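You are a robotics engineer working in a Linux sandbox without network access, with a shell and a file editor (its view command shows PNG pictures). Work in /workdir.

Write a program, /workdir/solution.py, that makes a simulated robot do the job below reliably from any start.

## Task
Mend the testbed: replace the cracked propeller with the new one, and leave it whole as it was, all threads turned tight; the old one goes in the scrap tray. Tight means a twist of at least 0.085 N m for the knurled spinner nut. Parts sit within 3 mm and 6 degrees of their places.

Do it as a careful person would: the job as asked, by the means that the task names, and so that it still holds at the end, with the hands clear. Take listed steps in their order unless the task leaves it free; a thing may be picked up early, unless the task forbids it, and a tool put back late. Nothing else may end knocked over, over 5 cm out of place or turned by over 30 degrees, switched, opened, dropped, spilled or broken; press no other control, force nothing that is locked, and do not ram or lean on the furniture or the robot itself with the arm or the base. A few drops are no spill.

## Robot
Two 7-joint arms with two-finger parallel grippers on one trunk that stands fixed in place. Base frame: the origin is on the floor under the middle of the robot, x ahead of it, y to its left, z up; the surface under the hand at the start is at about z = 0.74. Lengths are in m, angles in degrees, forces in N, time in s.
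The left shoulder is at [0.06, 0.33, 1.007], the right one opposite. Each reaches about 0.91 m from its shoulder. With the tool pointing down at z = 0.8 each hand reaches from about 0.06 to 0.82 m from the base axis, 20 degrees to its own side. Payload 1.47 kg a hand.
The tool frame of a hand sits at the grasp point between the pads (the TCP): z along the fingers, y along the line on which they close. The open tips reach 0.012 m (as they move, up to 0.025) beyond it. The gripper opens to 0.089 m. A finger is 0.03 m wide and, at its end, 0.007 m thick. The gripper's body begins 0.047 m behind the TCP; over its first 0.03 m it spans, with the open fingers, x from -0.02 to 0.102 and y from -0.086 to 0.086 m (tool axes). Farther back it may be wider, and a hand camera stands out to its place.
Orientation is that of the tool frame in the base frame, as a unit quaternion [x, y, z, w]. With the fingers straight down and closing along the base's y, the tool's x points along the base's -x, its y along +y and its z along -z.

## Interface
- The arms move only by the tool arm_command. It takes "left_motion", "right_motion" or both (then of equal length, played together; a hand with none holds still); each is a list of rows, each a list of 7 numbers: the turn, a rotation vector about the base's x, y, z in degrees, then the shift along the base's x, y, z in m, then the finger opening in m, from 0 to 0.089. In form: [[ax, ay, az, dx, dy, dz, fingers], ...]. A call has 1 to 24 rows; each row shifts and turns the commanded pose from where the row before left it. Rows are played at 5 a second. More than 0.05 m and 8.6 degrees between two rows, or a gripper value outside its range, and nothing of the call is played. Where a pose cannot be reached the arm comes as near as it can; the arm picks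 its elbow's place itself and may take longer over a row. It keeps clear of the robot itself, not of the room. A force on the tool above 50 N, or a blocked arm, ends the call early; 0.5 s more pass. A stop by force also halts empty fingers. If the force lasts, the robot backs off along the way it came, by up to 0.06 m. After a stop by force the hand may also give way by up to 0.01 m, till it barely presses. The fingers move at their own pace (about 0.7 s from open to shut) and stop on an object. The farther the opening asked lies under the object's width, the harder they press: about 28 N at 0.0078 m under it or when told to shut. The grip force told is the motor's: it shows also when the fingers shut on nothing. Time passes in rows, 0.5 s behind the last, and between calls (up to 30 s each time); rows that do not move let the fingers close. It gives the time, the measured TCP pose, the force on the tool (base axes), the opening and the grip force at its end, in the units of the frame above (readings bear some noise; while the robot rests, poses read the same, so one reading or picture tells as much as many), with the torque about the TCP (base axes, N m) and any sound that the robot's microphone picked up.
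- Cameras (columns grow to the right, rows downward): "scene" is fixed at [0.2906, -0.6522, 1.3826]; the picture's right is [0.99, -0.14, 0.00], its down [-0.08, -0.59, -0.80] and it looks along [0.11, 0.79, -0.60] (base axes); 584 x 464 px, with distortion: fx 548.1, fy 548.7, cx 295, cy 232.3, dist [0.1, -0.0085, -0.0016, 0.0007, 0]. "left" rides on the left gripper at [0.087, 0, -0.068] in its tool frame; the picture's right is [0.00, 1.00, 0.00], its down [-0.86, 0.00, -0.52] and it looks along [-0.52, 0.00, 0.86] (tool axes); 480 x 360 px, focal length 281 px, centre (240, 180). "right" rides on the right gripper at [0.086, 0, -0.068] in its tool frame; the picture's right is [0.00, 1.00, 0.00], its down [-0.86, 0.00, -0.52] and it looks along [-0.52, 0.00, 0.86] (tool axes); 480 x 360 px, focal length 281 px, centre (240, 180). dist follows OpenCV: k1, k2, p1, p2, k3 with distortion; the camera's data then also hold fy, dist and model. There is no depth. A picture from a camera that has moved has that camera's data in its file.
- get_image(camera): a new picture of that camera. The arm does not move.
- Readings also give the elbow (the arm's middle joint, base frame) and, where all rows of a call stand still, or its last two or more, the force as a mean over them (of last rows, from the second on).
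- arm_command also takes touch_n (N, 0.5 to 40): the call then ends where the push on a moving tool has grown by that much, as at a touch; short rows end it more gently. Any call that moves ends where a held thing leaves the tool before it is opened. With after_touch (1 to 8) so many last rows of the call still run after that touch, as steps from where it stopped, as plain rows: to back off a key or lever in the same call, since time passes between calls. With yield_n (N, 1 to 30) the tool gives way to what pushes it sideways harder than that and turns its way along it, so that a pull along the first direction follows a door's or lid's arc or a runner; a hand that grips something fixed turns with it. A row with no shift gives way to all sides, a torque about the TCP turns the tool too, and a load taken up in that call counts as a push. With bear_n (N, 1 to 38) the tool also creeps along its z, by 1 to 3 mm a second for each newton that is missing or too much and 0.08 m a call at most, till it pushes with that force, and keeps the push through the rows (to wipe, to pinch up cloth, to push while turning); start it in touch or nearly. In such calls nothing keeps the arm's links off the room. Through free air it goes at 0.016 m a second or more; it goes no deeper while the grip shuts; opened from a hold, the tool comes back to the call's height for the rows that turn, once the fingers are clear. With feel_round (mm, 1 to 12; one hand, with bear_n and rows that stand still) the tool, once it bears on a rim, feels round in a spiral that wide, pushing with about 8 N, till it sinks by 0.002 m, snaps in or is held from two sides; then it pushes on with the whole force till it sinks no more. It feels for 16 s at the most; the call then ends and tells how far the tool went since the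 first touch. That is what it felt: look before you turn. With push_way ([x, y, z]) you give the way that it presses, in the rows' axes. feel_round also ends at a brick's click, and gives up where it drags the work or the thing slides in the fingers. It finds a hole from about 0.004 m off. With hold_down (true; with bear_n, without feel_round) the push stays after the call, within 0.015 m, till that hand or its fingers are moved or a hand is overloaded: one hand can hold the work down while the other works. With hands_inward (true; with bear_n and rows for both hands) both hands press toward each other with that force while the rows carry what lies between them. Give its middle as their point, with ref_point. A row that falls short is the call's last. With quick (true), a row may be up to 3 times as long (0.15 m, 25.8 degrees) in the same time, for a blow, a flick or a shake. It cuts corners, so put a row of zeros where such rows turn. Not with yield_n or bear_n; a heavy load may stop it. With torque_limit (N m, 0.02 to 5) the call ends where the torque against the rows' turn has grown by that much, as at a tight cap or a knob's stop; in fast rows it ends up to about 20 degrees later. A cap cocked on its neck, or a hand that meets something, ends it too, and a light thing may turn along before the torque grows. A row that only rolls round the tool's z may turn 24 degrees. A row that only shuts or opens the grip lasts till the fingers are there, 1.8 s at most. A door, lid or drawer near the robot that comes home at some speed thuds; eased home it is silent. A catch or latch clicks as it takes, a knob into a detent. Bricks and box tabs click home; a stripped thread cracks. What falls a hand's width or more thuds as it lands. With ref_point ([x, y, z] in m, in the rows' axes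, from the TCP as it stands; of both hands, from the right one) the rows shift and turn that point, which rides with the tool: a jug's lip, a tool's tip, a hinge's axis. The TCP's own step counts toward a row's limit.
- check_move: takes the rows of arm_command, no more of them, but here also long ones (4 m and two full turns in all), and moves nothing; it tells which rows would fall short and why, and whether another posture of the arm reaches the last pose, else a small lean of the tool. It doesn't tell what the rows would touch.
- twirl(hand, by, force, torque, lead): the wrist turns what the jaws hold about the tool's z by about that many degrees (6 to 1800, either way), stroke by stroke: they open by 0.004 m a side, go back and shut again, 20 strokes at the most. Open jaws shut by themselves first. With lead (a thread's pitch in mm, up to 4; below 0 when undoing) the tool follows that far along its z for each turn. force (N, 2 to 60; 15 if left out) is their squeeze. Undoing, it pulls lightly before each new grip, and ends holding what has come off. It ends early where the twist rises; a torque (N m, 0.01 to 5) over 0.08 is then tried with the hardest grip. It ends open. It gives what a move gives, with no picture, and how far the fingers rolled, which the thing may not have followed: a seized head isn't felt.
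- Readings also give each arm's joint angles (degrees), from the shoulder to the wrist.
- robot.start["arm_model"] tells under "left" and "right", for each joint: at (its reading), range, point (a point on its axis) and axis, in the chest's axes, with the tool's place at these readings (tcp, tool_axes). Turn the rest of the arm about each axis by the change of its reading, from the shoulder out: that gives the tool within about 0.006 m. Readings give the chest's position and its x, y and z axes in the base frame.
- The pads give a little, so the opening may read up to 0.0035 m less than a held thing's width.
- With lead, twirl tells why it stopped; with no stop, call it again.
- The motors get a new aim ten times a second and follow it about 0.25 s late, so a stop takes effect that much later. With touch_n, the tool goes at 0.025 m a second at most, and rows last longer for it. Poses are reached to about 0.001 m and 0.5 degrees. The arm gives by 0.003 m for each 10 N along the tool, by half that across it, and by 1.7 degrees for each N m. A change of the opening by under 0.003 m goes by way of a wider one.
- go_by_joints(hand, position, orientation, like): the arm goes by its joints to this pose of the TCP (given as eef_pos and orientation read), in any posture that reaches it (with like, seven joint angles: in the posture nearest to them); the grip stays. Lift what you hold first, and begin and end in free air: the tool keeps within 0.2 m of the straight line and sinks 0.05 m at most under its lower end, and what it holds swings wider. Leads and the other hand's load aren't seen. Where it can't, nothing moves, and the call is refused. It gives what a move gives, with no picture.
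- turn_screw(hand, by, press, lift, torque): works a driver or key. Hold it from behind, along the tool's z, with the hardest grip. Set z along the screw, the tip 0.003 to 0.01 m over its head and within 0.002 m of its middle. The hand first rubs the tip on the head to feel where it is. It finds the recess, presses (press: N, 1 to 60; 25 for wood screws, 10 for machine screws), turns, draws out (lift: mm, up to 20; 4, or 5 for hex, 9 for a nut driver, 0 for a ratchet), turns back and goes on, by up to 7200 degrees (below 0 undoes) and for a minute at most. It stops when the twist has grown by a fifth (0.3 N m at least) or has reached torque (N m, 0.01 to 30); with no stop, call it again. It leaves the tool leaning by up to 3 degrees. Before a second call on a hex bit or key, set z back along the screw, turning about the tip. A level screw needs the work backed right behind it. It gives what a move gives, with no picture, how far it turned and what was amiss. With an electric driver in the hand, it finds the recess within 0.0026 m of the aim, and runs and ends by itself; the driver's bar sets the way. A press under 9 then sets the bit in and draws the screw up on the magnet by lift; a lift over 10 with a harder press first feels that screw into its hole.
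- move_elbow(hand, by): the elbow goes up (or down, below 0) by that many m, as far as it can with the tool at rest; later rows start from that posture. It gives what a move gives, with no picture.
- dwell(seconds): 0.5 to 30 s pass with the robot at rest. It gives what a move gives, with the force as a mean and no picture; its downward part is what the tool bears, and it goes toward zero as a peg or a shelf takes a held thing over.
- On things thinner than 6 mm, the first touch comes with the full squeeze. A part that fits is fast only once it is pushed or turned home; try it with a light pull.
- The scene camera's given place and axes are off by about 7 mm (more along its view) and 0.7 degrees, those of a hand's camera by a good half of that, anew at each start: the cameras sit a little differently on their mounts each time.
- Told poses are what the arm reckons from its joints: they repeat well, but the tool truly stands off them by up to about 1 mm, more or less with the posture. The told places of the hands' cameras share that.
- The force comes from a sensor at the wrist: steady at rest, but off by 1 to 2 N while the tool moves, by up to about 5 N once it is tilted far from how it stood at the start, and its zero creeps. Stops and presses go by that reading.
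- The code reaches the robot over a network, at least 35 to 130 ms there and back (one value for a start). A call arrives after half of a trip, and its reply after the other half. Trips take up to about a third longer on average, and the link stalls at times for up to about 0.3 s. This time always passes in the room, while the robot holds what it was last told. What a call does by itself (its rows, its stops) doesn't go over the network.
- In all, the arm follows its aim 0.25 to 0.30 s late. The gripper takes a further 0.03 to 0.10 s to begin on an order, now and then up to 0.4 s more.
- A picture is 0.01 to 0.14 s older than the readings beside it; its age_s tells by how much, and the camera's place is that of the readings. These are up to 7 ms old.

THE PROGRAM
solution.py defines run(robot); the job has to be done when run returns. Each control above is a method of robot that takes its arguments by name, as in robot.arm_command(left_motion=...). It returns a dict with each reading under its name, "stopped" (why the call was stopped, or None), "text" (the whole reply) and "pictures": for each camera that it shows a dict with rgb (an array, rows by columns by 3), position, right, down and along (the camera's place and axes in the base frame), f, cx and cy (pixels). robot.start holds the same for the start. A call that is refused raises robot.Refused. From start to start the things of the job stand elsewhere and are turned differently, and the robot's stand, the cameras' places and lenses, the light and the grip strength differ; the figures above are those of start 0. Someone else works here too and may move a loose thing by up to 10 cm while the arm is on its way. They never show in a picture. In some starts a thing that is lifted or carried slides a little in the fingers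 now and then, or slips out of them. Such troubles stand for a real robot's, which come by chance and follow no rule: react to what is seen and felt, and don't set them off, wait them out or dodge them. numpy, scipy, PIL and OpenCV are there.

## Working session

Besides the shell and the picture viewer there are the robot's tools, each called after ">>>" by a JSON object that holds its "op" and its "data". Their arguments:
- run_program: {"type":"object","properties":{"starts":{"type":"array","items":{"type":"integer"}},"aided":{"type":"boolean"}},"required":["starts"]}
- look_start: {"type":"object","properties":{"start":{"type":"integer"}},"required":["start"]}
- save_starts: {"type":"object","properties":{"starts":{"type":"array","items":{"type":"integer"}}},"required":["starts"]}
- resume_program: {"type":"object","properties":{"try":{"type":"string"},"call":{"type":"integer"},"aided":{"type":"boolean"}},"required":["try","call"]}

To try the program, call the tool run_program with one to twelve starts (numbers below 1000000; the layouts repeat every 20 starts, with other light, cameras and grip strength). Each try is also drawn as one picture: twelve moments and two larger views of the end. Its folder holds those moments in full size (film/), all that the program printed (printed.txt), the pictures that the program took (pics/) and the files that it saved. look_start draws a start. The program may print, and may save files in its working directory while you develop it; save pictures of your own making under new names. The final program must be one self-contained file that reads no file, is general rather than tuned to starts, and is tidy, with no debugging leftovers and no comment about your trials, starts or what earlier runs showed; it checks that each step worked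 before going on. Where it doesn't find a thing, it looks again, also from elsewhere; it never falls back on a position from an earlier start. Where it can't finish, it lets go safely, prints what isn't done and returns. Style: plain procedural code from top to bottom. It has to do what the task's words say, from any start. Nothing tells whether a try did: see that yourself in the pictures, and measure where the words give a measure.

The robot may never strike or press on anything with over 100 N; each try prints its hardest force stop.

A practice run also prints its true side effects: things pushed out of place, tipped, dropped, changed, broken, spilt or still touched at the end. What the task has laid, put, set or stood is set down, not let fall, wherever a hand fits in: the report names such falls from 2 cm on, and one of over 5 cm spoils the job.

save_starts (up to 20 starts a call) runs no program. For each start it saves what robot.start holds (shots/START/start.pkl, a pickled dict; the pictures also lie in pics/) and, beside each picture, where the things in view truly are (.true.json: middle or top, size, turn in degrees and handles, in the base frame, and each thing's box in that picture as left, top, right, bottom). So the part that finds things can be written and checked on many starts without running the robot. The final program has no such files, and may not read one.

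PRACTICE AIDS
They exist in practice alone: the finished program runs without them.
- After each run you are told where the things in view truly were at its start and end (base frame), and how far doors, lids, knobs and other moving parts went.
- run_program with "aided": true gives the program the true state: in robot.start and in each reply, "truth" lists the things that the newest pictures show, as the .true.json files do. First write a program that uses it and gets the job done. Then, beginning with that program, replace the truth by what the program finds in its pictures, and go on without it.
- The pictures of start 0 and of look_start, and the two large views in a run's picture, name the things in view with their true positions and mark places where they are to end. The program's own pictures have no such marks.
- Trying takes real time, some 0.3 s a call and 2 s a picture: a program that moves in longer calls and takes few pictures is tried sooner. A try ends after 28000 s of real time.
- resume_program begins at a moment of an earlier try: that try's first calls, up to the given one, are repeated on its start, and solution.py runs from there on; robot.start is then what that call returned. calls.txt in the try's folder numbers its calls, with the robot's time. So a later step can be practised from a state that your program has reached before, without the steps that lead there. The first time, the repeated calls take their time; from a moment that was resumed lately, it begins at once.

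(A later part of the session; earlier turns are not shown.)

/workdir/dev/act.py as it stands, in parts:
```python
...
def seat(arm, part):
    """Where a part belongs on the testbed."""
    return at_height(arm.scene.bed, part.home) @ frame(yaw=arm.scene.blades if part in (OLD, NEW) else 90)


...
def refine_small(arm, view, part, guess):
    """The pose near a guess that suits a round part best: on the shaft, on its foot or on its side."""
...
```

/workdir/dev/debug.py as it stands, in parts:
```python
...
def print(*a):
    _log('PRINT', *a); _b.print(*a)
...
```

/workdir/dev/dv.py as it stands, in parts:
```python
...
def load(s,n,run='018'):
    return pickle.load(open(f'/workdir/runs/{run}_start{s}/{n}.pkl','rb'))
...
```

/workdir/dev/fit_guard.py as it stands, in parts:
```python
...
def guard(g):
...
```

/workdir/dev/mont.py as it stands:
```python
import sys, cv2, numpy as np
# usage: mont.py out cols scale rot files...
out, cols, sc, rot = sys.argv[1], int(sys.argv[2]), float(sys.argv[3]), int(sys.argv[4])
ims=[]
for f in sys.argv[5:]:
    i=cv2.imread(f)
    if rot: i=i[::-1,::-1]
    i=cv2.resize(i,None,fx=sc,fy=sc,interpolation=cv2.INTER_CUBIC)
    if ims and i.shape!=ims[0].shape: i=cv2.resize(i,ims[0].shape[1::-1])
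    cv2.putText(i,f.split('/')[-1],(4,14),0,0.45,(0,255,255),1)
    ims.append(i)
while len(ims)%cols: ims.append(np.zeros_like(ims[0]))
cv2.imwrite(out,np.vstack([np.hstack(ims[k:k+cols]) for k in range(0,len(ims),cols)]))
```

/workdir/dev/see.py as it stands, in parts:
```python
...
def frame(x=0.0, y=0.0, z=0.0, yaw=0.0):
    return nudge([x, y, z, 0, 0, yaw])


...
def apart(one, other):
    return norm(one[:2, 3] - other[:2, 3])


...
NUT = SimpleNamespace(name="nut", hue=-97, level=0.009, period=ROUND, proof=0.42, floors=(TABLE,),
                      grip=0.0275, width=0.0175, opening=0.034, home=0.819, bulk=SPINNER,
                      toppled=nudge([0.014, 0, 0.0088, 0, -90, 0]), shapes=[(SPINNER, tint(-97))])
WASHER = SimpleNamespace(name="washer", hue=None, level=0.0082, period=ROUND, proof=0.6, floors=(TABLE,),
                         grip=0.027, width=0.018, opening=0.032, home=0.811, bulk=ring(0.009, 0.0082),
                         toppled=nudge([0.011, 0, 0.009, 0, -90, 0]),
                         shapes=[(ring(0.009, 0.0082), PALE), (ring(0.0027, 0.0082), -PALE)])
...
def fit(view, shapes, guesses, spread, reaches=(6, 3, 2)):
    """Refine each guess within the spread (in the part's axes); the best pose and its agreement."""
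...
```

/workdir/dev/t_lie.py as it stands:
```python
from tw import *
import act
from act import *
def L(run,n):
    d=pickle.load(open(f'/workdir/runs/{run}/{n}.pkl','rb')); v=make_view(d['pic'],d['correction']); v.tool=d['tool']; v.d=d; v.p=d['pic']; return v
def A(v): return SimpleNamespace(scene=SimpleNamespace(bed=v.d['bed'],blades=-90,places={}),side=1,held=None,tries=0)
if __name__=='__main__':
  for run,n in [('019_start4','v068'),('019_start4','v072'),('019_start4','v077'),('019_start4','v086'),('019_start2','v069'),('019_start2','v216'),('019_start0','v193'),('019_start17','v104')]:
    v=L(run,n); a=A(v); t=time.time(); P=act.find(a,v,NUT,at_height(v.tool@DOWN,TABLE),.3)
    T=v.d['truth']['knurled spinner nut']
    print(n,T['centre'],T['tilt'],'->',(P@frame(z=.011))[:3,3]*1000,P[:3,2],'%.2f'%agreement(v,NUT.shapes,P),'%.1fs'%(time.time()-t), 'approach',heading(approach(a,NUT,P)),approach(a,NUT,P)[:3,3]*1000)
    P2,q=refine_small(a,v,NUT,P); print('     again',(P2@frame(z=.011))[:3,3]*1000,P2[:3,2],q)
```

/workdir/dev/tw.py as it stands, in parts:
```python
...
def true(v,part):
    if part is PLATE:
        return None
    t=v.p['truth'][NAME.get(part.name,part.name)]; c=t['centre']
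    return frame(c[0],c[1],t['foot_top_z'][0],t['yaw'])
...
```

```bash
cd /workdir; python3 - <<'E'
import json,glob
for s in range(20):
    T={}
    for f in glob.glob(f'shots/{s}/**/*.true.json',recursive=True):
        d=json.load(open(f))
        for t in (d if isinstance(d,list) else d.get('things',d.get('truth',[]))): T[t['name']]=t
    g=T.get('wire guard'); n=T.get('new propeller'); tr=T.get('scrap tray')
    print(s,g and g['centre'][:2],'new',n and (n['centre'][:2],n['yaw']),'tray',tr and (tr['centre'][:2],tr['yaw']))
E
sed -n '/grasp left washer/,$p' runs/022_start1/out.txt | cut -c1-250 | grep -v "axis v"
```

```text
0 [0.463, 0.1] new ([0.355, -0.116], -57.0) tray ([0.498, -0.13], -90.0)
1 [0.413, 0.15] new ([0.262, 0.008], -65.0) tray ([0.452, -0.017], 163.0)
2 [0.463, 0.05] new ([0.396, -0.163], -106.0) tray ([0.498, -0.18], -90.0)
3 [0.413, 0.2] new ([0.327, -0.001], -102.0) tray ([0.448, -0.03], -90.0)
4 [0.413, 0.05] new ([0.28, -0.133], -87.0) tray ([0.446, -0.097], 4.0)
5 [0.513, 0.05] new ([0.396, -0.169], -123.0) tray ([0.548, -0.18], -90.0)
6 [0.513, 0.15] new ([0.377, -0.058], -110.0) tray ([0.548, -0.08], -90.0)
7 [0.413, 0.0] new ([0.257, -0.208], -98.0) tray ([0.404, -0.219], -99.0)
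8 [0.413, 0.1] new ([0.356, -0.112], -74.0) tray ([0.448, -0.13], -90.0)
9 [0.513, 0.1] new ([0.436, -0.151], -110.0) tray ([0.548, -0.13], -90.0)
10 [0.413, 0.1] new ([0.312, -0.153], -102.0) tray ([0.425, -0.119], -80.0)
11 [0.513, 0.05] new ([0.409, -0.209], -79.0) tray ([0.548, -0.18], -90.0)
12 [0.513, 0.05] new ([0.36, -0.041], -82.0) tray ([0.548, -0.18], -90.0)
13 [0.413, 0.15] new ([0.266, -0.04], -118.0) tray ([0.448, -0.08], -90.0)
14 [0.413, 0.1] new ([0.244, -0.087], -97.0) tray ([0.448, -0.13], -90.0)
15 [0.463, 0.15] new ([0.394, -0.09], -73.0) tray ([0.498, -0.08], -90.0)
16 [0.413, 0.0] new ([0.334, -0.216], -84.0) tray ([0.448, -0.23], -90.0)
17 [0.513, 0.15] new ([0.346, 0.055], -103.0) tray ([0.548, -0.08], -90.0)
18 [0.563, 0.1] new ([0.454, -0.136], -121.0) tray ([0.598, -0.13], -90.0)
19 [0.463, 0.1] new ([0.344, -0.111], -107.0) tray ([0.466, -0.133], 110.0)
 271.1 #72 grasp left washer
 279.3    find v077 washer (0.4128 0.1506 0.8110 y90.2 t0.0) err [-0.2  0.6  0. ] y0.2 q 0.60 0.0s
 284.0    hand v081 washer d [-0.   0.   0.7] [-0. -0.  0.] q 0.78 (0.4129 0.1504 0.8105 y90.5 t0.2) err [-0.1  0.4 -0.5] y-0.5
 287.4 #83 free_spot left  
 292.6    -> (0.2386 0.1801 0.7400 y90.0 t0.0)
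 292.6 #87 set_down left 
 303.2    #92 arm_command [0.2383, 0.1801, 0.7672] w 0.018 F [-0.2, 0.1, 0.1] ['stopped in row 10 (left hand): touch'] 
 306.3    find v096 washer (0.2388 0.1796 0.7400 y90.0 t0.0) err [0.8 0.6 0. ] y0.0 q 0.98 0.1s
 306.3 #96 withdraw left
 311.4 #98 calibrate right
 322.4    -> (0.4135 0.1504 0.7400 y-0.0 t0.0) [ 0.5  4.6 -0.9 -0.4 -0.  -0.4]
 322.4 #108 search right new propeller
 325.4    find v111 new propeller (0.2628 0.0091 0.7519 y114.4 t0.3) err [ 0.8  1.1 -0.1] y-0.6 q 0.92 0.9s
 335.8    find v116 new propeller (0.2629 0.0082 0.7515 y114.5 t0.1) err [ 0.9  0.2 -0.5] y-0.5 q 0.79 0.4s
 335.8 #116 search right scrap tray
 341.2    find v120 scrap tray (0.4518 -0.0167 0.7396 y162.8 t0.3) err [-0.2  0.3 -0.4] y-0.2 q 0.84 0.3s
 348.0    find v124 scrap tray (0.4521 -0.0164 0.7397 y162.7 t0.5) err [ 0.1  0.6 -0.3] y-0.3 q 0.98 0.2s
 348.0 #124 grasp right cracked propeller
 356.9    find v129 cracked propeller (0.4130 0.1499 0.8025 y90.0 t0.4) err [ 0.  -0.1  0.5] y-0.0 q 0.84 0.4s
 362.0    hand v133 cracked propeller d [ 0.3 -0.4 -0. ] [-0.5  0.4  0.4] q 0.76 (0.4129 0.1497 0.8021 y-90.1 t0.8) err [-0.1 -0.3  0.1] y-0.1
 371.0    find v139 scrap tray (0.4520 -0.0166 0.7396 y162.7 t0.5) err [-0.   0.4 -0.4] y-0.3 q 0.78 0.1s
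 371.0 #139 set_down right 
 378.4    hand v143 cracked propeller d [ 0.6  0.  -0.7] [ 0.   0.6 -0.3] q 0.65 (0.4511 -0.0163 0.7744 y-16.8 t0.4) err [0.1 0.7 1.4] y0.2
 383.6    #146 arm_command [0.4517, -0.0167, 0.7704] w 0.0144 F [0.0, 0.1, 0.1] ['stopped in row 10 (right hand): touch'] 
 386.7    find v150 cracked propeller (0.4524 -0.0162 0.7436 y-17.3 t0.6) err [ 0.4  0.8 -0.4] y-0.3 q 0.74 0.4s
 393.4    find v155 scrap tray (0.4518 -0.0164 0.7394 y162.7 t0.4) err [-0.2  0.6 -0.6] y-0.3 q 0.79 0.2s
 393.4 #155 insert right new propeller
 393.4 #155 grasp right new propeller
 403.2    find v160 new propeller (0.2627 0.0081 0.7512 y114.5 t0.2) err [ 0.7  0.1 -0.8] y-0.5 q 0.80 0.4s
 408.3    hand v164 new propeller d [ 0.6  0.3 -0.9] [-0.  -0.1 -0.1] q 0.68 (0.2626 0.0082 0.7517 y-65.5 t0.3) err [ 0.6  0.2 -0.3] y-0.5
 419.6    hand v171 new propeller d [ 0.8  0.1 -2.3] [-0.4  0.4 -0.2] q 0.75 (0.4138 0.1506 0.8453 y-89.7 t0.4) err [ 0.8 -0.4  0.3] y0.3
 423.2    hand v175 new propeller d [ 0.   0.  -0.3] [-0.2  0.1  0. ] q 0.74 (0.4136 0.1499 0.8309 y-90.2 t0.6) err [ 0.6 -0.1 -0.1] y-0.2
 427.1    #178 arm_command [0.4139, 0.1496, 0.8493] w 0.0144 F [0.1, -0.1, -0.1] ['stopped in row 6 (right hand): touch'] 
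 434.7    #179 arm_command [0.4133, 0.1485, 0.8256] w 0.0144 F [0.9, 0.9, 0.0] ['the right tool went since the first touch: [-0.0002, -0.0012, -0.0004]', 'stopped in row 2 (right hand): it sank and bears again, or is held from two sides; the commande
 438.0    find v183 new propeller (0.4130 0.1494 0.8021 y89.8 t0.6) err [ 0.  -0.6  0.1] y-0.2 q 0.86 0.5s
 438.0 #183 withdraw right
 444.3 #185 insert left washer
 444.3 #185 grasp left washer
 455.1    find v190 washer (0.2387 0.1794 0.7400 y90.0 t0.0) err [0.7 0.4 0. ] y0.0 q 0.99 0.1s
 459.8    hand v194 washer d [ 0.  -0.   0.7] [-0.  0. -0.] q 0.90 (0.2387 0.1792 0.7403 y90.1 t0.2) err [0.7 0.2 0.3] y0.1
 465.1    #197 arm_command [0.2382, 0.1803, 0.8707] w 0.0081 F [-0.5, 0.0, -0.3] ['stopped in row 8 (left hand): the held thing left the tool; the commanded pose is now the measured one'] 
 465.1 PRINT Mishap: the washer has slipped out
 465.1 #197 recover left
 470.7 #200 insert left washer
 470.7 #200 grasp left washer
 470.7 #200 search left washer
 474.4    find v204 washer (0.2375 0.1811 0.7400 y0.0 t0.0) err [0.5 1.1 0. ] y0.0 q 0.97 0.9s
 486.2    find v209 washer (0.2382 0.1808 0.7400 y0.0 t0.0) err [1.2 0.8 0. ] y0.0 q 0.94 0.1s
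 491.0    hand v213 washer d [0.  0.  0.2] [0. 0. 0.] q 0.87 (0.2386 0.1809 0.7405 y164.9 t0.2) err [1.6 0.9 0.5] y-0.1
 495.7    #216 arm_command [0.2382, 0.1805, 0.8425] w 0.0084 F [-0.6, 0.1, 0.5] ['stopped in row 7 (left hand): the held thing left the tool; the commanded pose is now the measured one'] 
 495.7 PRINT Mishap: the washer has slipped out
 495.7 #216 recover left
 501.3 #219 insert left washer
 501.3 #219 grasp left washer
 501.3 #219 search left washer
 506.6    find v223 washer (0.2372 0.1810 0.7400 y0.0 t0.0) err [0.2 1.  0. ] y0.0 q 0.97 1.0s
 517.7    find v228 washer (0.2367 0.1807 0.7400 y0.0 t0.0) err [-0.3  0.7  0. ] y0.0 q 0.97 0.1s
 522.5    hand v232 washer d [ 0.  -0.   0.3] [0. 0. 0.] q 0.95 (0.2368 0.1806 0.7401 y44.8 t0.3) err [-0.2  0.6  0.1] y-0.2
 532.3    hand v238 washer d [-0.  -0.   0.2] [ 0. -0.  0.] q 0.72 (0.4142 0.1506 0.8432 y90.2 t0.1) err [0.2 0.6 0.2] y0.2
 535.8    hand v242 washer d [-0.  -0.   0.2] [0. 0. 0.] q 0.77 (0.4131 0.1507 0.8311 y90.2 t0.1) err [0.1 0.7 0.1] y0.2
 541.6    #245 arm_command [0.413, 0.1508, 0.838] w 0.018 F [-0.1, 0.3, 0.4] ['stopped in row 15 (left hand): touch'] 
 544.7    find v249 washer (0.4131 0.1507 0.8110 y90.2 t0.0) err [0.1 0.7 0. ] y0.2 q 0.60 0.0s
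 544.7 #249 screw_on left
 544.7 #249 insert left nut
 544.7 #249 grasp left nut
 554.8    find v254 nut (0.2666 0.2237 0.7400 y90.0 t0.0) err [-0.4  0.7  0. ] y0.0 q 0.78 0.1s
 559.6    hand v258 nut d [-0. -0.  1.] [-0. -0. -0.] q 0.40 (0.2671 0.2244 0.7391 y89.8 t0.1) err [ 0.1  1.4 -0.9] y-0.2
 569.2    hand v264 nut d [ 0.  -0.  -1.2] [ 0. -0. -0.] q 0.22 (0.4125 0.1512 0.8444 y90.5 t0.1) err [ 0.5  1.2 -1.6] y0.5
 569.2 PRINT Mishap: the nut has slid in the fingers
 569.2 #264 recover left
 573.9 #266 free_spot left  
 580.0    -> (0.2668 0.2242 0.7400 y90.0 t0.0)
 580.0 #270 set_down left 
 590.6    #275 arm_command [0.2671, 0.2244, 0.765] w 0.0168 F [0.0, 0.0, 0.4] ['stopped in row 12 (left hand): touch'] 
 591.7 #276 screw_on left
 591.7 #276 insert left nut
 591.7 #276 grasp left nut
 603.9    find v281 nut (0.2677 0.2237 0.7400 y90.0 t0.0) err [0.7 0.7 0. ] y0.0 q 0.77 0.1s
 608.6    hand v285 nut d [-0.  -0.   0.5] [-0.  0. -0.] q 0.44 (0.2680 0.2238 0.7396 y164.7 t0.1) err [ 1.   0.8 -0.4] y-0.3
 618.5    hand v291 nut d [-0.   0.   0.1] [ 0.  0. -0.] q 0.21 (0.4131 0.1508 0.8431 y90.2 t0.2) err [0.1 0.8 0.1] y0.2
 621.9    hand v295 nut d [-0.  -0.  -0.1] [-0.  0.  0.] q 0.23 (0.4135 0.1505 0.8313 y90.2 t0.2) err [0.5 0.5 0.3] y0.2
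 625.9    #298 arm_command [0.4129, 0.1505, 0.8516] w 0.0177 F [0.1, 0.3, 0.5] ['stopped in row 7 (left hand): touch'] 
 643.2    #299 arm_command [0.413, 0.1489, 0.8499] w 0.0168 F [1.5, 8.7, 4.8] ['the left tool went since the first touch: [-0.0001, -0.0016, -0.0015]'] 
 643.2 PRINT Mishap: the nut does not go on
 643.2 #299 recover left
 647.2    #301 arm_command [0.4128, 0.1487, 0.8519] w 0.0168 F [-1.4, 1.0, 4.1] ['stopped in row 4 (left hand): touch'] 
 647.2 #301 free_spot left  
 648.2 PRINT Mishap: the left hand did not get there: out of reach
 648.2 #302 recover left
 653.9 #305 screw_on left
 653.9 #305 insert left nut
 653.9 #305 grasp left nut
 653.9 #305 search left nut
 657.7    find v309 nut (0.4129 0.1508 0.8253 y90.2 t0.0) err [-0.1  0.8  1.3] y0.2 q 0.70 0.5s
 663.6    find v313 nut (0.4132 0.1504 0.8242 y90.2 t0.0) err [0.2 0.4 0.2] y0.2 q 0.60 0.0s
 668.5    hand v317 nut d [-0.   0.   1.1] [0. 0. 0.] q 0.31 (0.4131 0.1506 0.8239 y90.2 t0.1) err [ 0.1  0.6 -0.1] y0.2
 679.0    #319 twirl [0.4128, 0.1505, 0.858] w 0.0168 F [-0.1, 0.2, -0.3] ['fingers rolled: -220.0', 'strokes: 2', 'stopped: it has come off its thread and is still held'] [10, -5, 17, 142, 2, 43, 155]
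 687.1    hand v325 nut d [-0.   0.   1.4] [0. 0. 0.] q 0.24 (0.4135 0.1504 0.8411 y90.5 t0.1) err [ 0.5  0.4 -0.9] y-0.5
 690.6    hand v329 nut d [0.  0.  1.2] [-0. -0. -0.] q 0.22 (0.4126 0.1505 0.8294 y90.0 t0.5) err [ 0.6  0.5 -0.6] y0.0
 693.4    #331 arm_command [0.413, 0.1511, 0.853] w 0.0168 F [0.5, 0.0, 0.2] ['stopped in row 6 (left hand): touch'] 
 707.0    #332 arm_command [0.4134, 0.1511, 0.8515] w 0.0168 F [-0.3, 0.2, 0.2] ['the left tool went since the first touch: [0.0003, 0.0, -0.0011]', 'stopped in row 2 (left hand): it sank and bears again, or is held from two sides; the commanded pose
 734.1    #333 twirl [0.4134, 0.1501, 0.851] w 0.0261 F [0.0, 0.4, 0.1] ['fingers rolled: 360.0', 'strokes: 4'] [20, -3, 7, 141, 1, 43, -66]
 736.7    find v336 nut (0.4131 0.1507 0.8232 y90.2 t0.0) err [0.1 0.7 0.2] y0.2 q 0.64 0.0s
 799.9    #339 twirl [0.413, 0.1504, 0.8459] w 0.0261 F [-0.1, 0.3, -0.1] ['fingers rolled: 990.0', 'strokes: 7'] [19, -3, 8, 142, 0, 41, -153]
 866.7    #341 twirl [0.413, 0.1502, 0.8466] w 0.0261 F [-0.3, 0.3, 0.0] ['fingers rolled: 803.0', 'strokes: 7', 'stopped: the twist at the wrist rose to the torque asked for'] [14, -3, 13, 142, 1, 41, -19]
 873.5    find v346 nut (0.4130 0.1507 0.8190 y90.2 t0.0) err [-0.   0.7  0. ] y0.2 q 0.67 0.1s
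 877.4    find v350 new propeller (0.4127 0.1498 0.8021 y90.0 t1.1) err [-0.3 -0.2  0.1] y-0.0 q 0.69 0.6s
 877.4 #350 insert left guard
 877.4 #350 grasp left guard
 885.7    find v355 guard (0.3722 0.3558 0.7403 y90.1 t0.3) err [-0.8  0.8  0.3] y0.1 q 0.61 1.6s
 892.0    hand v359 guard d [0.1 0.1 0. ] [-0.2 -0.2  0.2] q 0.54 (0.3724 0.3557 0.7398 y90.1 t0.3) err [-0.6  0.7 -0.2] y0.1
 904.1    hand v366 guard d [-0.2  0.8  0.4] [-0.6 -0.5 -0.3] q 0.56 (0.4111 0.1505 0.8424 y90.0 t0.8) err [-0.9  0.5 -0.6] y0.0
 909.0    hand v370 guard d [-0. -0. -0.] [-0.  -0.1 -0.1] q 0.57 (0.4125 0.1505 0.8082 y90.2 t0.2) err [0.5 0.5 1.2] y0.2
 914.8    #373 arm_command [0.4117, 0.1513, 0.8816] w 0.024 F [0.5, 0.1, -1.2] ['stopped in row 14 (left hand): touch'] 
 916.0    hand v375 guard d [-0.2  0.7 -0.1] [-0.6 -0.1  0. ] q 0.59 (0.4121 0.1511 0.7927 y90.1 t0.5) err [0.1 1.1 0.7] y0.1
 919.8    find v379 guard (0.4123 0.1507 0.7918 y90.0 t0.5) err [ 0.3  0.7 -0.2] y0.0 q 0.71 1.4s
 919.8 #379 withdraw left
 925.1 PRINT The testbed is mended.
```

```bash
cd /workdir; sed -n '/screw_on left/,$p' runs/022_start8/out.txt | cut -c1-250 | grep -v "axis v" | head -40; echo; sed -n '/insert left guard/,$p' runs/022_start5/out.txt | cut -c1-280; grep -h "hand v" runs/022_start8/out.txt | cut -c1-150
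```

```text
 466.6 #210 screw_on left
 466.6 #210 insert left nut
 466.6 #210 grasp left nut
 476.1    find v215 nut (0.2663 0.1737 0.7400 y90.0 t0.0) err [0.3 0.7 0. ] y0.0 q 0.89 0.1s
 480.5    hand v219 nut d [-0. -0. -1.] [-0.  0.  0.] q 0.59 (0.2664 0.1734 0.7402 y89.7 t0.1) err [0.4 0.4 0.2] y-0.3
 487.2    #223 arm_command [0.3206, 0.1469, 0.8695] w 0.0082 F [0.3, -0.3, -0.1] ['stopped in row 7 (left hand): the held thing left the tool; the commanded pose is now the measured one'] 
 487.2 PRINT Mishap: the nut has slipped out
 487.2 #223 recover left
 492.8 #226 screw_on left
 492.8 #226 insert left nut
 492.8 #226 grasp left nut
 492.8 #226 search left nut
 496.0    find v230 nut (0.2971 0.2249 0.7488 y-174.7 t90.0) err [-11.9  -0.1  12.8] y0.3 TRUE [0.309, 0.225, 0.749] y91.0 t90 q 0.96 0.4s
 505.0    #232 arm_command [0.3111, 0.2254, 0.8259] w 0.0339 F [-0.3, 0.5, 0.8] ['stopped in row 24 (left hand): touch'] 
 505.0 PRINT Mishap: the left hand met something on its way
 505.0 #232 recover left
 510.2 #235 screw_on left
 510.2 #235 insert left nut
 510.2 #235 grasp left nut
 513.0    #237 arm_command [0.3112, 0.2263, 0.8255] w 0.0339 F [-0.4, 1.1, 1.7] ['stopped in row 7 (left hand): touch'] 
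 513.0 PRINT Mishap: the left hand met something on its way
 513.0 #237 recover left
 518.1 #240 screw_on left
 518.1 #240 insert left nut
 518.1 #240 grasp left nut
 521.0    #242 arm_command [0.3117, 0.2261, 0.8257] w 0.0339 F [-0.3, 0.8, 1.2] ['stopped in row 8 (left hand): touch'] 
 521.0 PRINT Mishap: the left hand met something on its way
 521.0 #242 recover left
 526.1 #245 screw_on left
 526.1 #245 insert left nut
 526.1 #245 grasp left nut
 529.0    #247 arm_command [0.3112, 0.2259, 0.8258] w 0.0339 F [-0.8, 0.8, 1.1] ['stopped in row 8 (left hand): touch'] 
 529.0 PRINT Mishap: the left hand met something on its way
 529.0 #247 recover left
 534.1 #250 screw_on left
 534.1 #250 insert left nut
 534.1 #250 grasp left nut
 537.0    #252 arm_command [0.3106, 0.2262, 0.8258] w 0.0339 F [-0.2, 0.8, 2.1] ['stopped in row 8 (left hand): touch'] 
 537.0 PRINT Mishap: the left hand met something on its way
 537.0 PRINT Stopped: a step failed again and again. Not done: fit the new propeller, the washer and the nut; fit the guard.

 680.7 #251 insert left guard
 680.7 #251 grasp left guard
 688.8    find v256 guard (0.4729 0.2551 0.7408 y90.1 t0.4) err [-0.1  0.1  0.8] y0.1 q 0.56 1.5s
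 694.9    hand v260 guard d [-0.   0.  -0.2] [-0.1 -0.  -0.1] q 0.46 (0.4725 0.2551 0.7404 y90.1 t0.5) err [-0.5  0.1  0.4] y0.1
 706.8    axis v267 (0.5128 0.0507 0.7400 y0.1 t0.0) q 0.44
 706.8    hand v267 guard d [-0.2  0.5 -0. ] [-0.2 -0.1 -0.2] q 0.49 (0.5119 0.0501 0.8432 y90.3 t0.3) err [-0.1  0.1  1.2] y0.3
 711.7    axis v271 (0.5133 0.0505 0.7400 y0.1 t0.0) q 0.41
 711.7    hand v271 guard d [0.  0.  0.1] [ 0.1  0.1 -0. ] q 0.50 (0.5130 0.0506 0.8079 y89.9 t0.1) err [-0.   0.6  1.9] y-0.1
 716.7    #273 arm_command [0.5134, 0.05, 0.8813] w 0.024 F [-0.1, 0.5, 0.5] ['stopped in row 14 (left hand): touch'] 
 717.8    axis v275 (0.5131 0.0440 0.7400 y0.0 t0.0) q 0.40
 717.8    hand v275 guard d [-0.3  0.4 -0.1] [-0.2 -0.3 -0.2] q 0.50 (0.5133 0.0505 0.7926 y90.2 t0.4) err [0.3 0.5 0.6] y0.2
 717.8 PRINT Mishap: the guard has missed its pins
 717.8 #275 recover left
 723.0 #277 insert left guard
 725.5    axis v280 (0.5132 0.0503 0.7400 y0.1 t0.0) q 0.44
 725.5    hand v280 guard d [ 0.1 -0.  -0. ] [-0.1  0.1 -0. ] q 0.50 (0.5130 0.0442 0.8434 y90.2 t0.2) err [-0.   0.2  1.4] y0.2
 730.5    axis v284 (0.5131 0.0504 0.7400 y0.1 t0.0) q 0.40
 730.5    hand v284 guard d [-0.1 -0.1  0.2] [ 0.1 -0.1  0. ] q 0.51 (0.5132 0.0505 0.8081 y90.1 t0.1) err [ 0.2 -0.5  2.1] y0.1
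 735.5    #286 arm_command [0.513, 0.0509, 0.8813] w 0.024 F [0.2, 0.4, -0.1] ['stopped in row 14 (left hand): touch'] 
 736.6    axis v288 (0.5131 0.0479 0.7400 y0.1 t0.0) q 0.34
 736.6    hand v288 guard d [-0.4  0.4 -0.2] [-0.3 -0.4 -0.1] q 0.50 (0.5129 0.0505 0.7924 y90.2 t0.5) err [-0.1  0.5  0.4] y0.2
 741.2    axis v292 (0.5132 0.0502 0.7400 y0.0 t0.0) q 0.48
 741.2    find v292 guard (0.5131 0.0504 0.7925 y90.0 t0.4) err [0.1 0.4 0.5] y0.0 q 0.64 1.7s
 741.2 #292 withdraw left
 747.3 PRINT The testbed is mended.
  28.8    hand v025 guard d [0.  0.1 0.3] [ 0.   0.  -0.1] q 0.53 (0.4122 0.1005 0.7919 y90.1 t0.5) err [-0.8  0.5 -0.1] y0.1
  42.5    hand v032 guard d [0.1 0.5 0.2] [ 0.1 -0.1 -0.1] q 0.52 (0.3713 0.3056 0.7697 y90.0 t0.2) err [-0.7 -0.4  1.7] y0.0
  68.2    hand v051 nut d [ 0.  -0.  -0.9] [-0.  0. -0.] q 0.38 (0.4133 0.0999 0.8197 y90.5 t0.1) err [ 0.3 -0.1  0.7] y0.5
 279.7    hand v081 washer d [ 0.   0.  -0.2] [-0. -0. -0.] q 0.76 (0.4130 0.1005 0.8108 y90.2 t0.2) err [ 0.   0.5 -0.2] y0.2
 350.7    hand v133 cracked propeller d [ 0.2 -0.2  0.3] [-0.3  0.9  0.1] q 0.78 (0.4131 0.1010 0.8027 y-90.0 t1.1) err [0.1 1.  0.7] y-0.0
 367.5    hand v143 cracked propeller d [0.1 0.1 0.4] [-0.3  0.3  0.1] q 0.68 (0.4482 -0.1276 0.7735 y-90.1 t0.6) err [0.2 1.4 1.5] y-0.1
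 394.6    hand v164 new propeller d [ 0.   0.2 -0.8] [-0.1  0.3  0. ] q 0.78 (0.3555 -0.1113 0.7521 y-74.3 t0.2) err [-0.5  0.7  0.1] y-0.3
 405.7    hand v171 new propeller d [ 0.3  0.2 -1.2] [-0.4  0.7 -0. ] q 0.73 (0.4124 0.1017 0.8443 y-90.1 t1.1) err [0.4 0.7 1.3] y-0.1
 409.0    hand v175 new propeller d [-0.   0.  -0.1] [-0.2  0.2  0. ] q 0.72 (0.4129 0.1014 0.8310 y-90.1 t0.3) err [-0.1  0.4  1. ] y-0.1
 446.2    hand v194 washer d [0.  0.  0.3] [0. 0. 0.] q 0.85 (0.2363 0.1290 0.7405 y89.8 t0.1) err [-0.7 -0.   0.5] y-0.2
 455.9    hand v200 washer d [0.  0.  0.1] [ 0. -0.  0.] q 0.77 (0.4132 0.1008 0.8428 y89.8 t0.1) err [ 0.2 -0.2  0.8] y-0.2
 459.1    hand v204 washer d [0.  0.  0.1] [0. 0. 0.] q 0.77 (0.4130 0.0998 0.8308 y90.3 t0.2) err [-0.  -0.2  0.8] y0.3
 480.5    hand v219 nut d [-0. -0. -1.] [-0.  0.  0.] q 0.59 (0.2664 0.1734 0.7402 y89.7 t0.1) err [0.4 0.4 0.2] y-0.3
```

```bash
cd /workdir; python3 dev/mont.py m.png 2 1.5 0 runs/022_start8/v230.png runs/022_start5/v275.png runs/022_start7/v077.png runs/022_start7/v081.png; ls runs/022_start8/film
```

```text
00_0s.png
01_17s.png
02_29s.png
03_49s.png
04_68s.png
05_212s.png
06_274s.png
07_306s.png
08_366s.png
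09_434s.png
10_482s.png
11_552s.png
```

View /workdir/m.png

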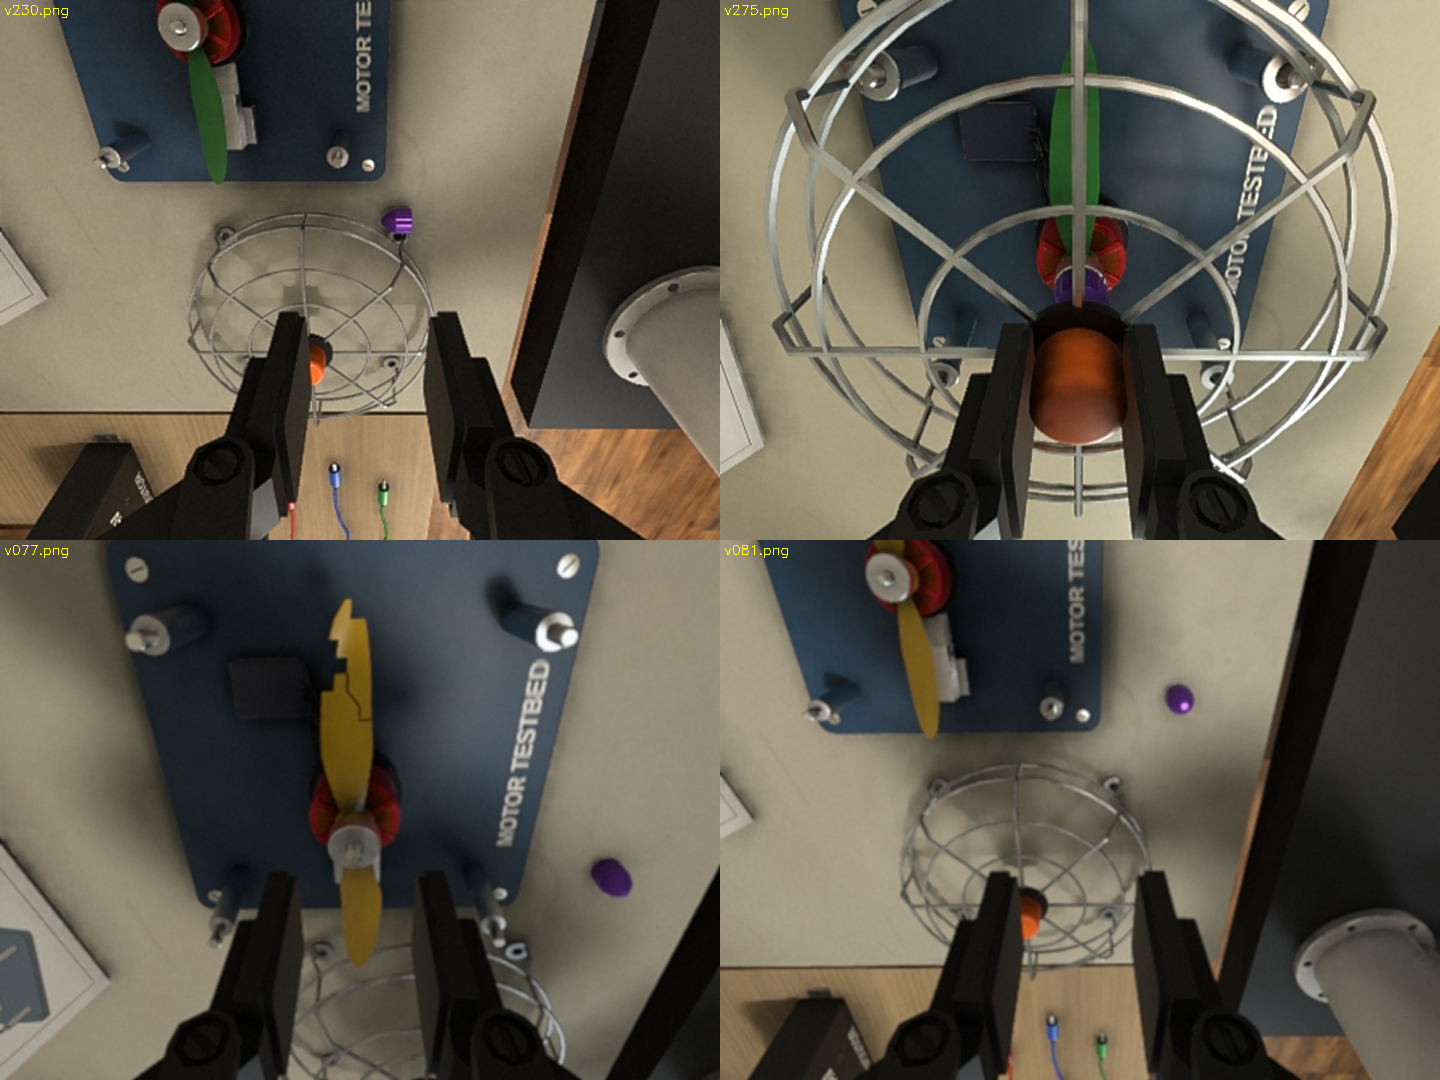

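```bash
cd /workdir; python3 - <<'E'
import json,glob,numpy as np
for s in range(20):
    T={}
    for f in glob.glob(f'shots/{s}/**/*.true.json',recursive=True):
        d=json.load(open(f))
        for t in (d if isinstance(d,list) else d.get('things',d.get('truth',[]))): T[t['name']]=t
    c=np.array(T['wire guard']['centre'][:2])
    o=[(n,np.round(np.array(t['centre'][:2])-c,2).tolist(),t.get('yaw'),t.get('size')) for n,t in T.items() if 'centre' in t and (t['centre'][1]-c[1]>0.09 or 'leaflet' in n)]
    print(s,c,o)
E
ls shots/0 shots/0/pics; python3 dev/mont.py m.png 4 0.7 0 $(for s in 0 1 3 5 6 7 9 11 12 15 17 18; do ls shots/$s/pics/*scene.png; done)
```

```text
0 [0.463 0.1  ] []
1 [0.413 0.15 ] [('testbed leaflet', [0.29, -0.09], -82.0, [0.42, 0.193, 0.265])]
2 [0.463 0.05 ] []
3 [0.413 0.2  ] [('testbed leaflet', [0.28, 0.02], -70.0, [0.42, 0.193, 0.265])]
4 [0.413 0.05 ] []
5 [0.513 0.05 ] []
6 [0.513 0.15 ] []
7 [0.413 0.   ] []
8 [0.413 0.1  ] [('testbed leaflet', [0.32, 0.01], -79.0, [0.42, 0.193, 0.265])]
9 [0.513 0.1  ] []
10 [0.413 0.1  ] []
11 [0.513 0.05 ] []
12 [0.513 0.05 ] []
13 [0.413 0.15 ] [('testbed leaflet', [0.27, 0.02], -86.0, [0.42, 0.193, 0.265]), ('yellow plug', [0.06, 0.42], 180.0, [0.013, 0.013, 0.05]), ('blue plug', [-0.05, 0.44], 180.0, [0.013, 0.013, 0.046]), ('red plug', [0.01, 0.48], 180.0, [0.013, 0.013, 0.046]), ('green plug', [-0.1, 0.47], 180.0, [0.013, 0.013, 0.05])]
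14 [0.413 0.1  ] [('testbed leaflet', [0.27, -0.1], -80.0, [0.42, 0.193, 0.265])]
15 [0.463 0.15 ] []
16 [0.413 0.   ] [('testbed leaflet', [0.22, 0.01], -89.0, [0.42, 0.193, 0.265])]
17 [0.513 0.15 ] []
18 [0.563 0.1  ] []
19 [0.463 0.1  ] []
shots/0:
pics
start.pkl

shots/0/pics:
000_left.json
000_left.png
000_left.true.json
000_right.json
000_right.png
000_right.true.json
000_scene.json
000_scene.png
000_scene.true.json
```

View /workdir/m.png

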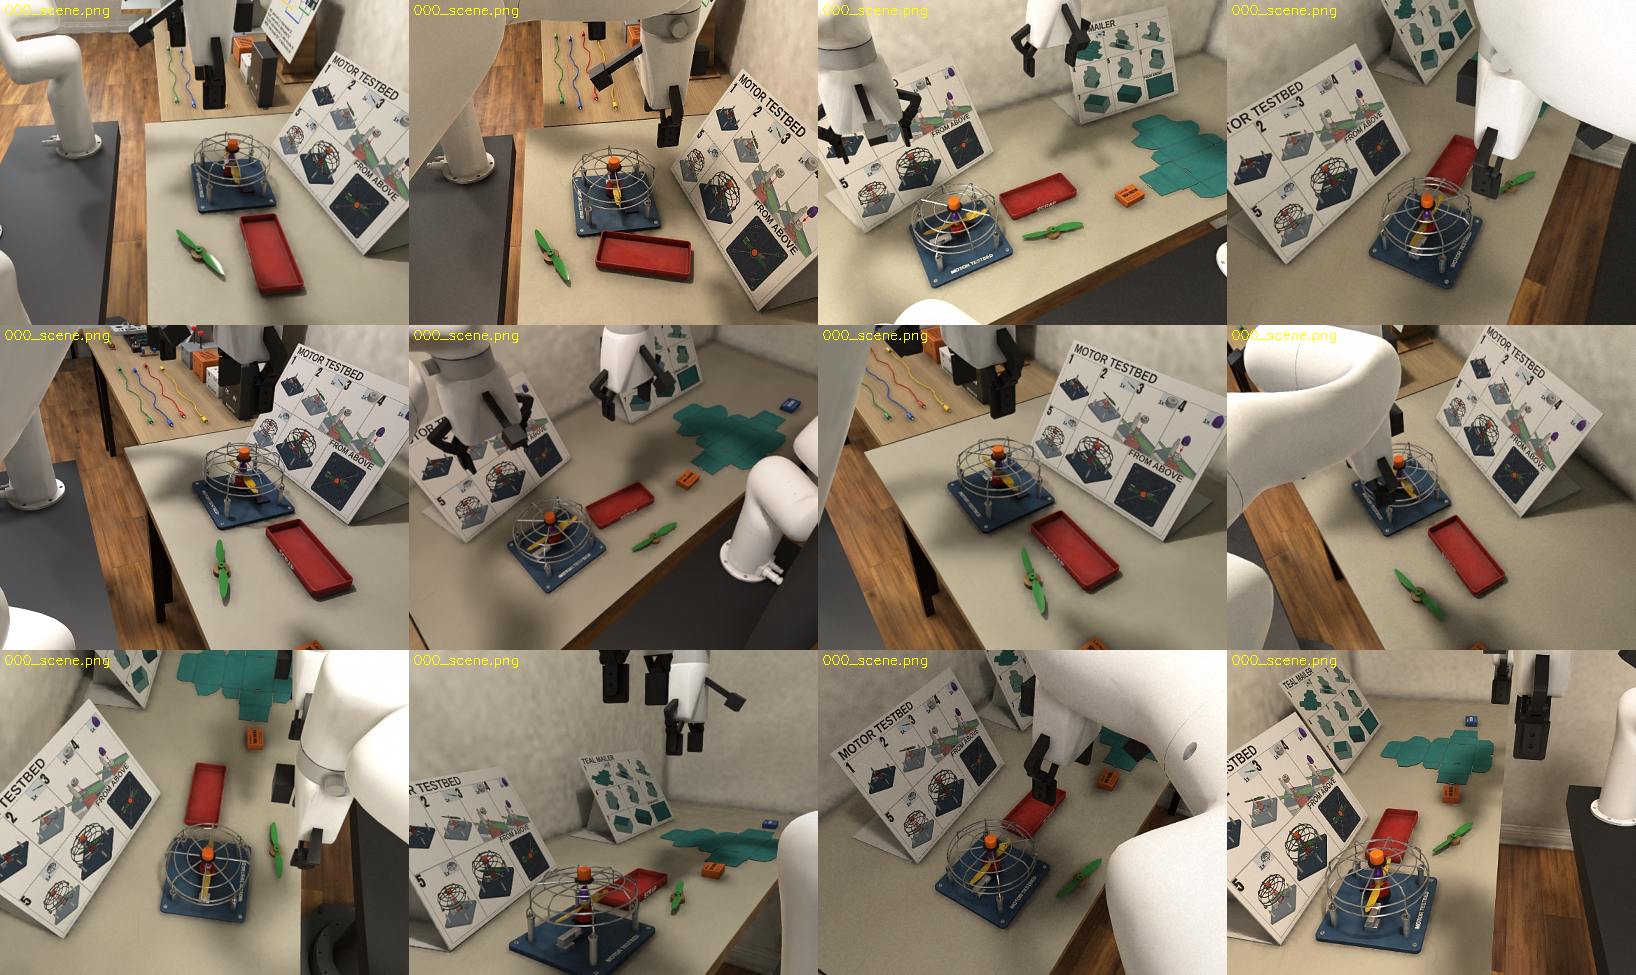

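```bash
cd /workdir/dev
cat > t_wash.py <<'E'
from t_lie import *
import glob,os,re
rows=[]
for f in sorted(glob.glob('../runs/02[12]_start*/v*.pkl')):
    run,n=f.split('/')[2],os.path.basename(f)[:-4]
    d=pickle.load(open(f,'rb'))
    if d['bed'] is None or d['held'] or apart(d['tool'],d['bed'])>0.02 or d['tool'][2,3]>0.9 or d['tool'][2,3]<0.855: continue
    v=L(run,n); a=A(v); T=d['truth']
    on=lambda k: k in T and norm(np.array(T[k]['centre'][:2])-d['bed'][:2,3])<0.01
    if on('wire guard'): continue
    S=seat(a,WASHER)
    hs=[frame(z=l)@S for l in (0,.004,.008,.012)]
    p,q=fit(v,WASHER.shapes,hs,[0.0002,0.0002,0.003,0,0,0]); p1,q1=fit(v,WASHER.shapes[:1],hs,[0.0002,0.0002,0.003,0,0,0])
    pn,qn=refine_small(a,v,NUT,seat(a,NUT))
    print(run,n,d['hand'],'W' if on('thick washer') else '-','N' if on('knurled spinner nut') else '-','both %.2f z%+.1f  outer %.2f z%+.1f  nut %.2f z%+.1f'%(q,(p[2,3]-.811)*1e3,q1,(p1[2,3]-.811)*1e3,qn,(pn[2,3]-.819)*1e3))
E
python3 t_wash.py | sort -k4,5 | awk '{print substr($1,5),$2,$3,$4 $5,$7,$8,"|",$10,$11,"|",$13,$14}'
```

```text
start0 v129 right -- 0.26 z-4.7 | 0.34 z-4.8 | 0.07 z+0.0
start0 v182 right -- 0.13 z-0.7 | 0.15 z-0.8 | 0.05 z+0.0
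start2 v129 right -- 0.31 z-5.7 | 0.44 z-5.7 | 0.09 z+0.0
start2 v182 right -- 0.14 z+12.3 | 0.12 z-2.2 | 0.05 z+0.0
start4 v129 right -- 0.26 z-3.2 | 0.36 z-3.3 | 0.06 z+0.0
start4 v183 right -- 0.15 z-1.9 | 0.35 z-4.3 | 0.05 z+0.0
start1 v129 right -- 0.24 z-4.3 | 0.34 z-4.3 | 0.07 z+0.0
start1 v183 right -- 0.21 z-3.7 | 0.31 z-3.7 | 0.06 z+0.0
start3 v129 right -- 0.25 z-4.5 | 0.32 z-4.4 | 0.07 z+0.0
start3 v183 right -- 0.14 z+12.5 | 0.30 z-4.8 | 0.06 z+0.0
start5 v129 right -- 0.12 z+12.6 | 0.19 z-1.7 | 0.07 z+0.0
start5 v182 right -- 0.14 z-1.9 | 0.16 z-2.0 | 0.05 z+0.0
start8 v129 right -- 0.29 z-5.0 | 0.39 z-5.0 | 0.07 z+9.2
start8 v183 right -- 0.13 z+11.9 | 0.15 z+11.0 | 0.05 z+0.0
start9 v134 right -- 0.27 z-5.2 | 0.38 z-5.3 | 0.08 z+0.0
start9 v187 right -- 0.11 z+12.2 | 0.13 z-1.8 | 0.03 z+0.0
start0 v077 left W- 0.71 z-0.5 | 0.88 z-0.5 | 0.21 z+0.0
start0 v210 left W- 0.73 z-0.3 | 0.84 z-0.1 | 0.17 z+0.0
start17 v077 left W- 0.69 z+0.1 | 0.85 z+0.1 | 0.37 z+0.0
start2 v077 left W- 0.69 z+1.2 | 0.86 z+1.2 | 0.25 z+0.0
start2 v211 left W- 0.70 z+1.9 | 0.89 z+1.8 | 0.20 z+0.0
start4 v077 left W- 0.67 z-0.7 | 0.81 z-0.5 | 0.23 z+0.0
start4 v211 left W- 0.68 z-0.3 | 0.87 z-0.2 | 0.24 z+0.0
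start1 v077 left W- 0.69 z-0.7 | 0.83 z-0.5 | 0.24 z+0.0
start1 v249 left W- 0.67 z-0.3 | 0.83 z-0.2 | 0.15 z+0.0
start17 v077 left W- 0.68 z+0.0 | 0.86 z-0.0 | 0.33 z+0.0
start3 v077 left W- 0.73 z+0.7 | 0.92 z+0.7 | 0.31 z+0.0
start3 v212 left W- 0.81 z+0.4 | 0.93 z+0.5 | 0.28 z+0.0
start5 v077 left W- 0.74 z+0.4 | 0.91 z+0.5 | 0.38 z+0.0
start5 v210 left W- 0.72 z-0.0 | 0.87 z+0.1 | 0.41 z+0.0
start6 v077 left W- 0.63 z+0.2 | 0.81 z+0.2 | 0.12 z+0.0
start7 v077 left W- 0.56 z+0.2 | 0.78 z+0.3 | 0.16 z+0.0
start8 v077 left W- 0.75 z-0.4 | 0.94 z-0.3 | 0.30 z+0.0
start8 v210 left W- 0.77 z+0.3 | 0.93 z+0.3 | 0.30 z+0.0
start9 v077 left W- 0.65 z-0.3 | 0.85 z-0.3 | 0.22 z+0.0
start9 v215 left W- 0.65 z+0.4 | 0.85 z+0.4 | 0.17 z+0.0
start0 v044 left WN 0.33 z-1.3 | 0.40 z-1.3 | 0.55 z+0.0
start0 v047 left WN 0.30 z-1.4 | 0.44 z-1.4 | 0.67 z+0.0
start0 v237 left WN 0.32 z-0.9 | 0.41 z+16.3 | 0.66 z+4.9
start0 v247 left WN 0.33 z+14.6 | 0.48 z+14.6 | 0.75 z+0.0
start0 v251 left WN 0.35 z-1.4 | 0.44 z-1.4 | 0.57 z+0.0
start17 v044 left WN 0.34 z-0.4 | 0.46 z-0.3 | 0.45 z+0.0
start17 v047 left WN 0.28 z+13.4 | 0.41 z+13.6 | 0.68 z+0.0
start2 v044 left WN 0.39 z+0.1 | 0.51 z+0.1 | 0.57 z+0.0
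start2 v047 left WN 0.28 z+13.1 | 0.41 z+13.1 | 0.68 z+0.0
start2 v237 left WN 0.44 z+1.2 | 0.55 z+1.1 | 0.73 z+6.1
start2 v245 left WN 0.37 z+13.6 | 0.55 z+13.6 | 0.78 z+0.0
start2 v249 left WN 0.33 z+0.9 | 0.45 z+13.5 | 0.64 z+0.0
start4 v044 left WN 0.33 z+12.5 | 0.49 z+12.5 | 0.67 z+0.0
start4 v047 left WN 0.36 z+11.9 | 0.53 z+11.9 | 0.70 z+0.0
start4 v238 left WN 0.39 z+16.7 | 0.58 z+16.7 | 0.75 z+5.0
start4 v248 left WN 0.40 z+12.7 | 0.59 z+12.7 | 0.81 z+0.0
start4 v252 left WN 0.36 z+0.1 | 0.46 z+0.2 | 0.73 z+0.0
start1 v044 left WN 0.33 z-1.7 | 0.40 z-1.6 | 0.60 z+0.0
start1 v047 left WN 0.30 z+15.3 | 0.45 z+15.3 | 0.68 z+0.0
start1 v313 left WN 0.34 z-1.3 | 0.45 z-1.5 | 0.60 z+5.0
start1 v336 left WN 0.35 z-1.2 | 0.46 z-1.4 | 0.65 z+4.3
start1 v346 left WN 0.30 z-1.4 | 0.46 z-1.4 | 0.69 z+0.0
start1 v350 left WN 0.34 z-1.4 | 0.45 z-1.3 | 0.45 z+0.0
start17 v044 left WN 0.27 z-0.7 | 0.38 z-0.6 | 0.48 z+0.0
start17 v047 left WN 0.27 z+14.9 | 0.40 z+14.8 | 0.64 z+0.0
start3 v044 left WN 0.38 z+0.2 | 0.45 z+0.2 | 0.56 z+0.0
start3 v047 left WN 0.33 z+12.7 | 0.49 z+12.7 | 0.69 z+0.0
start3 v238 left WN 0.37 z+0.6 | 0.47 z+0.6 | 0.63 z+6.0
start3 v248 left WN 0.32 z+13.5 | 0.48 z+13.4 | 0.67 z+0.0
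start3 v252 left WN 0.39 z-0.3 | 0.43 z-0.1 | 0.40 z+0.0
start5 v044 left WN 0.35 z-0.1 | 0.44 z+0.1 | 0.67 z+0.0
start5 v047 left WN 0.38 z+12.5 | 0.55 z+12.5 | 0.71 z+0.0
start5 v237 left WN 0.44 z-0.5 | 0.58 z+17.1 | 0.88 z+5.9
start5 v247 left WN 0.44 z+13.3 | 0.64 z+13.3 | 0.70 z+0.0
start5 v251 left WN 0.37 z-1.0 | 0.43 z-0.9 | 0.73 z+0.0
start6 v044 left WN 0.23 z-1.2 | 0.32 z-1.1 | 0.40 z+0.0
start6 v047 left WN 0.23 z-0.7 | 0.35 z-0.8 | 0.60 z+0.0
start7 v044 left WN 0.27 z-0.8 | 0.35 z-0.7 | 0.56 z+0.0
start7 v047 left WN 0.28 z+12.9 | 0.41 z+12.9 | 0.70 z+0.0
start8 v044 left WN 0.32 z-1.1 | 0.45 z-1.0 | 0.65 z+0.0
start8 v047 left WN 0.34 z+15.3 | 0.48 z-0.5 | 0.74 z+0.0
start9 v044 left WN 0.31 z-1.0 | 0.42 z-1.0 | 0.43 z+0.0
start9 v047 left WN 0.27 z+15.0 | 0.40 z+15.0 | 0.64 z+0.0
start9 v242 left WN 0.35 z+0.1 | 0.49 z+17.4 | 0.72 z+5.3
start9 v252 left WN 0.33 z-6.7 | 0.49 z+14.7 | 0.78 z+0.0
start9 v256 left WN 0.26 z+11.4 | 0.38 z+11.4 | 0.63 z+0.0
```

```bash
cd /workdir; python3 - <<'E'
import re,glob,numpy as np
for f in sorted(glob.glob('runs/02[12]_start*/out.txt')):
    L=[(m.group(1),float(m.group(2)),float(m.group(3)),float(m.group(4))) for m in re.finditer(r'axis (v\d+) \((\S+) (\S+) \S+ \S+ \S+ q (\S+)',open(f).read())]
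    xy=np.array([l[1:3] for l in L]); md=np.median(xy,0); e=np.linalg.norm(xy-md,axis=1)*1e3
    print(f[5:-8],'q %.2f..%.2f'%(min(l[3] for l in L),max(l[3] for l in L)),'rms %.2f'%np.sqrt((e**2).mean()),[(l[0],round(x,1),l[3]) for l,x in zip(L,e) if x>0.8])
E
```

```text
021_start0 q 0.40..0.57 rms 0.21 []
021_start17 q 0.49..0.56 rms 0.21 []
021_start2 q 0.42..0.57 rms 0.47 [('v129', np.float64(0.9), 0.52), ('v175', np.float64(1.0), 0.51), ('v182', np.float64(0.9), 0.52), ('v274', np.float64(0.8), 0.46)]
021_start4 q 0.39..0.55 rms 0.40 [('v129', np.float64(0.9), 0.43), ('v277', np.float64(0.8), 0.39)]
022_start1 q 0.46..0.69 rms 0.27 []
022_start17 q 0.47..0.56 rms 0.07 []
022_start3 q 0.45..0.59 rms 0.47 [('v171', np.float64(0.9), 0.53), ('v175', np.float64(1.3), 0.5), ('v183', np.float64(0.9), 0.51)]
022_start5 q 0.34..0.56 rms 1.45 [('v129', np.float64(0.9), 0.53), ('v171', np.float64(1.0), 0.55), ('v175', np.float64(0.9), 0.51), ('v182', np.float64(0.9), 0.54), ('v275', np.float64(6.2), 0.4), ('v288', np.float64(2.3), 0.34)]
022_start6 q 0.47..0.54 rms 0.17 []
022_start7 q 0.44..0.51 rms 0.12 []
022_start8 q 0.49..0.56 rms 0.44 []
022_start9 q 0.43..0.58 rms 0.46 [('v134', np.float64(0.8), 0.48), ('v180', np.float64(1.0), 0.47), ('v187', np.float64(1.0), 0.5)]
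```

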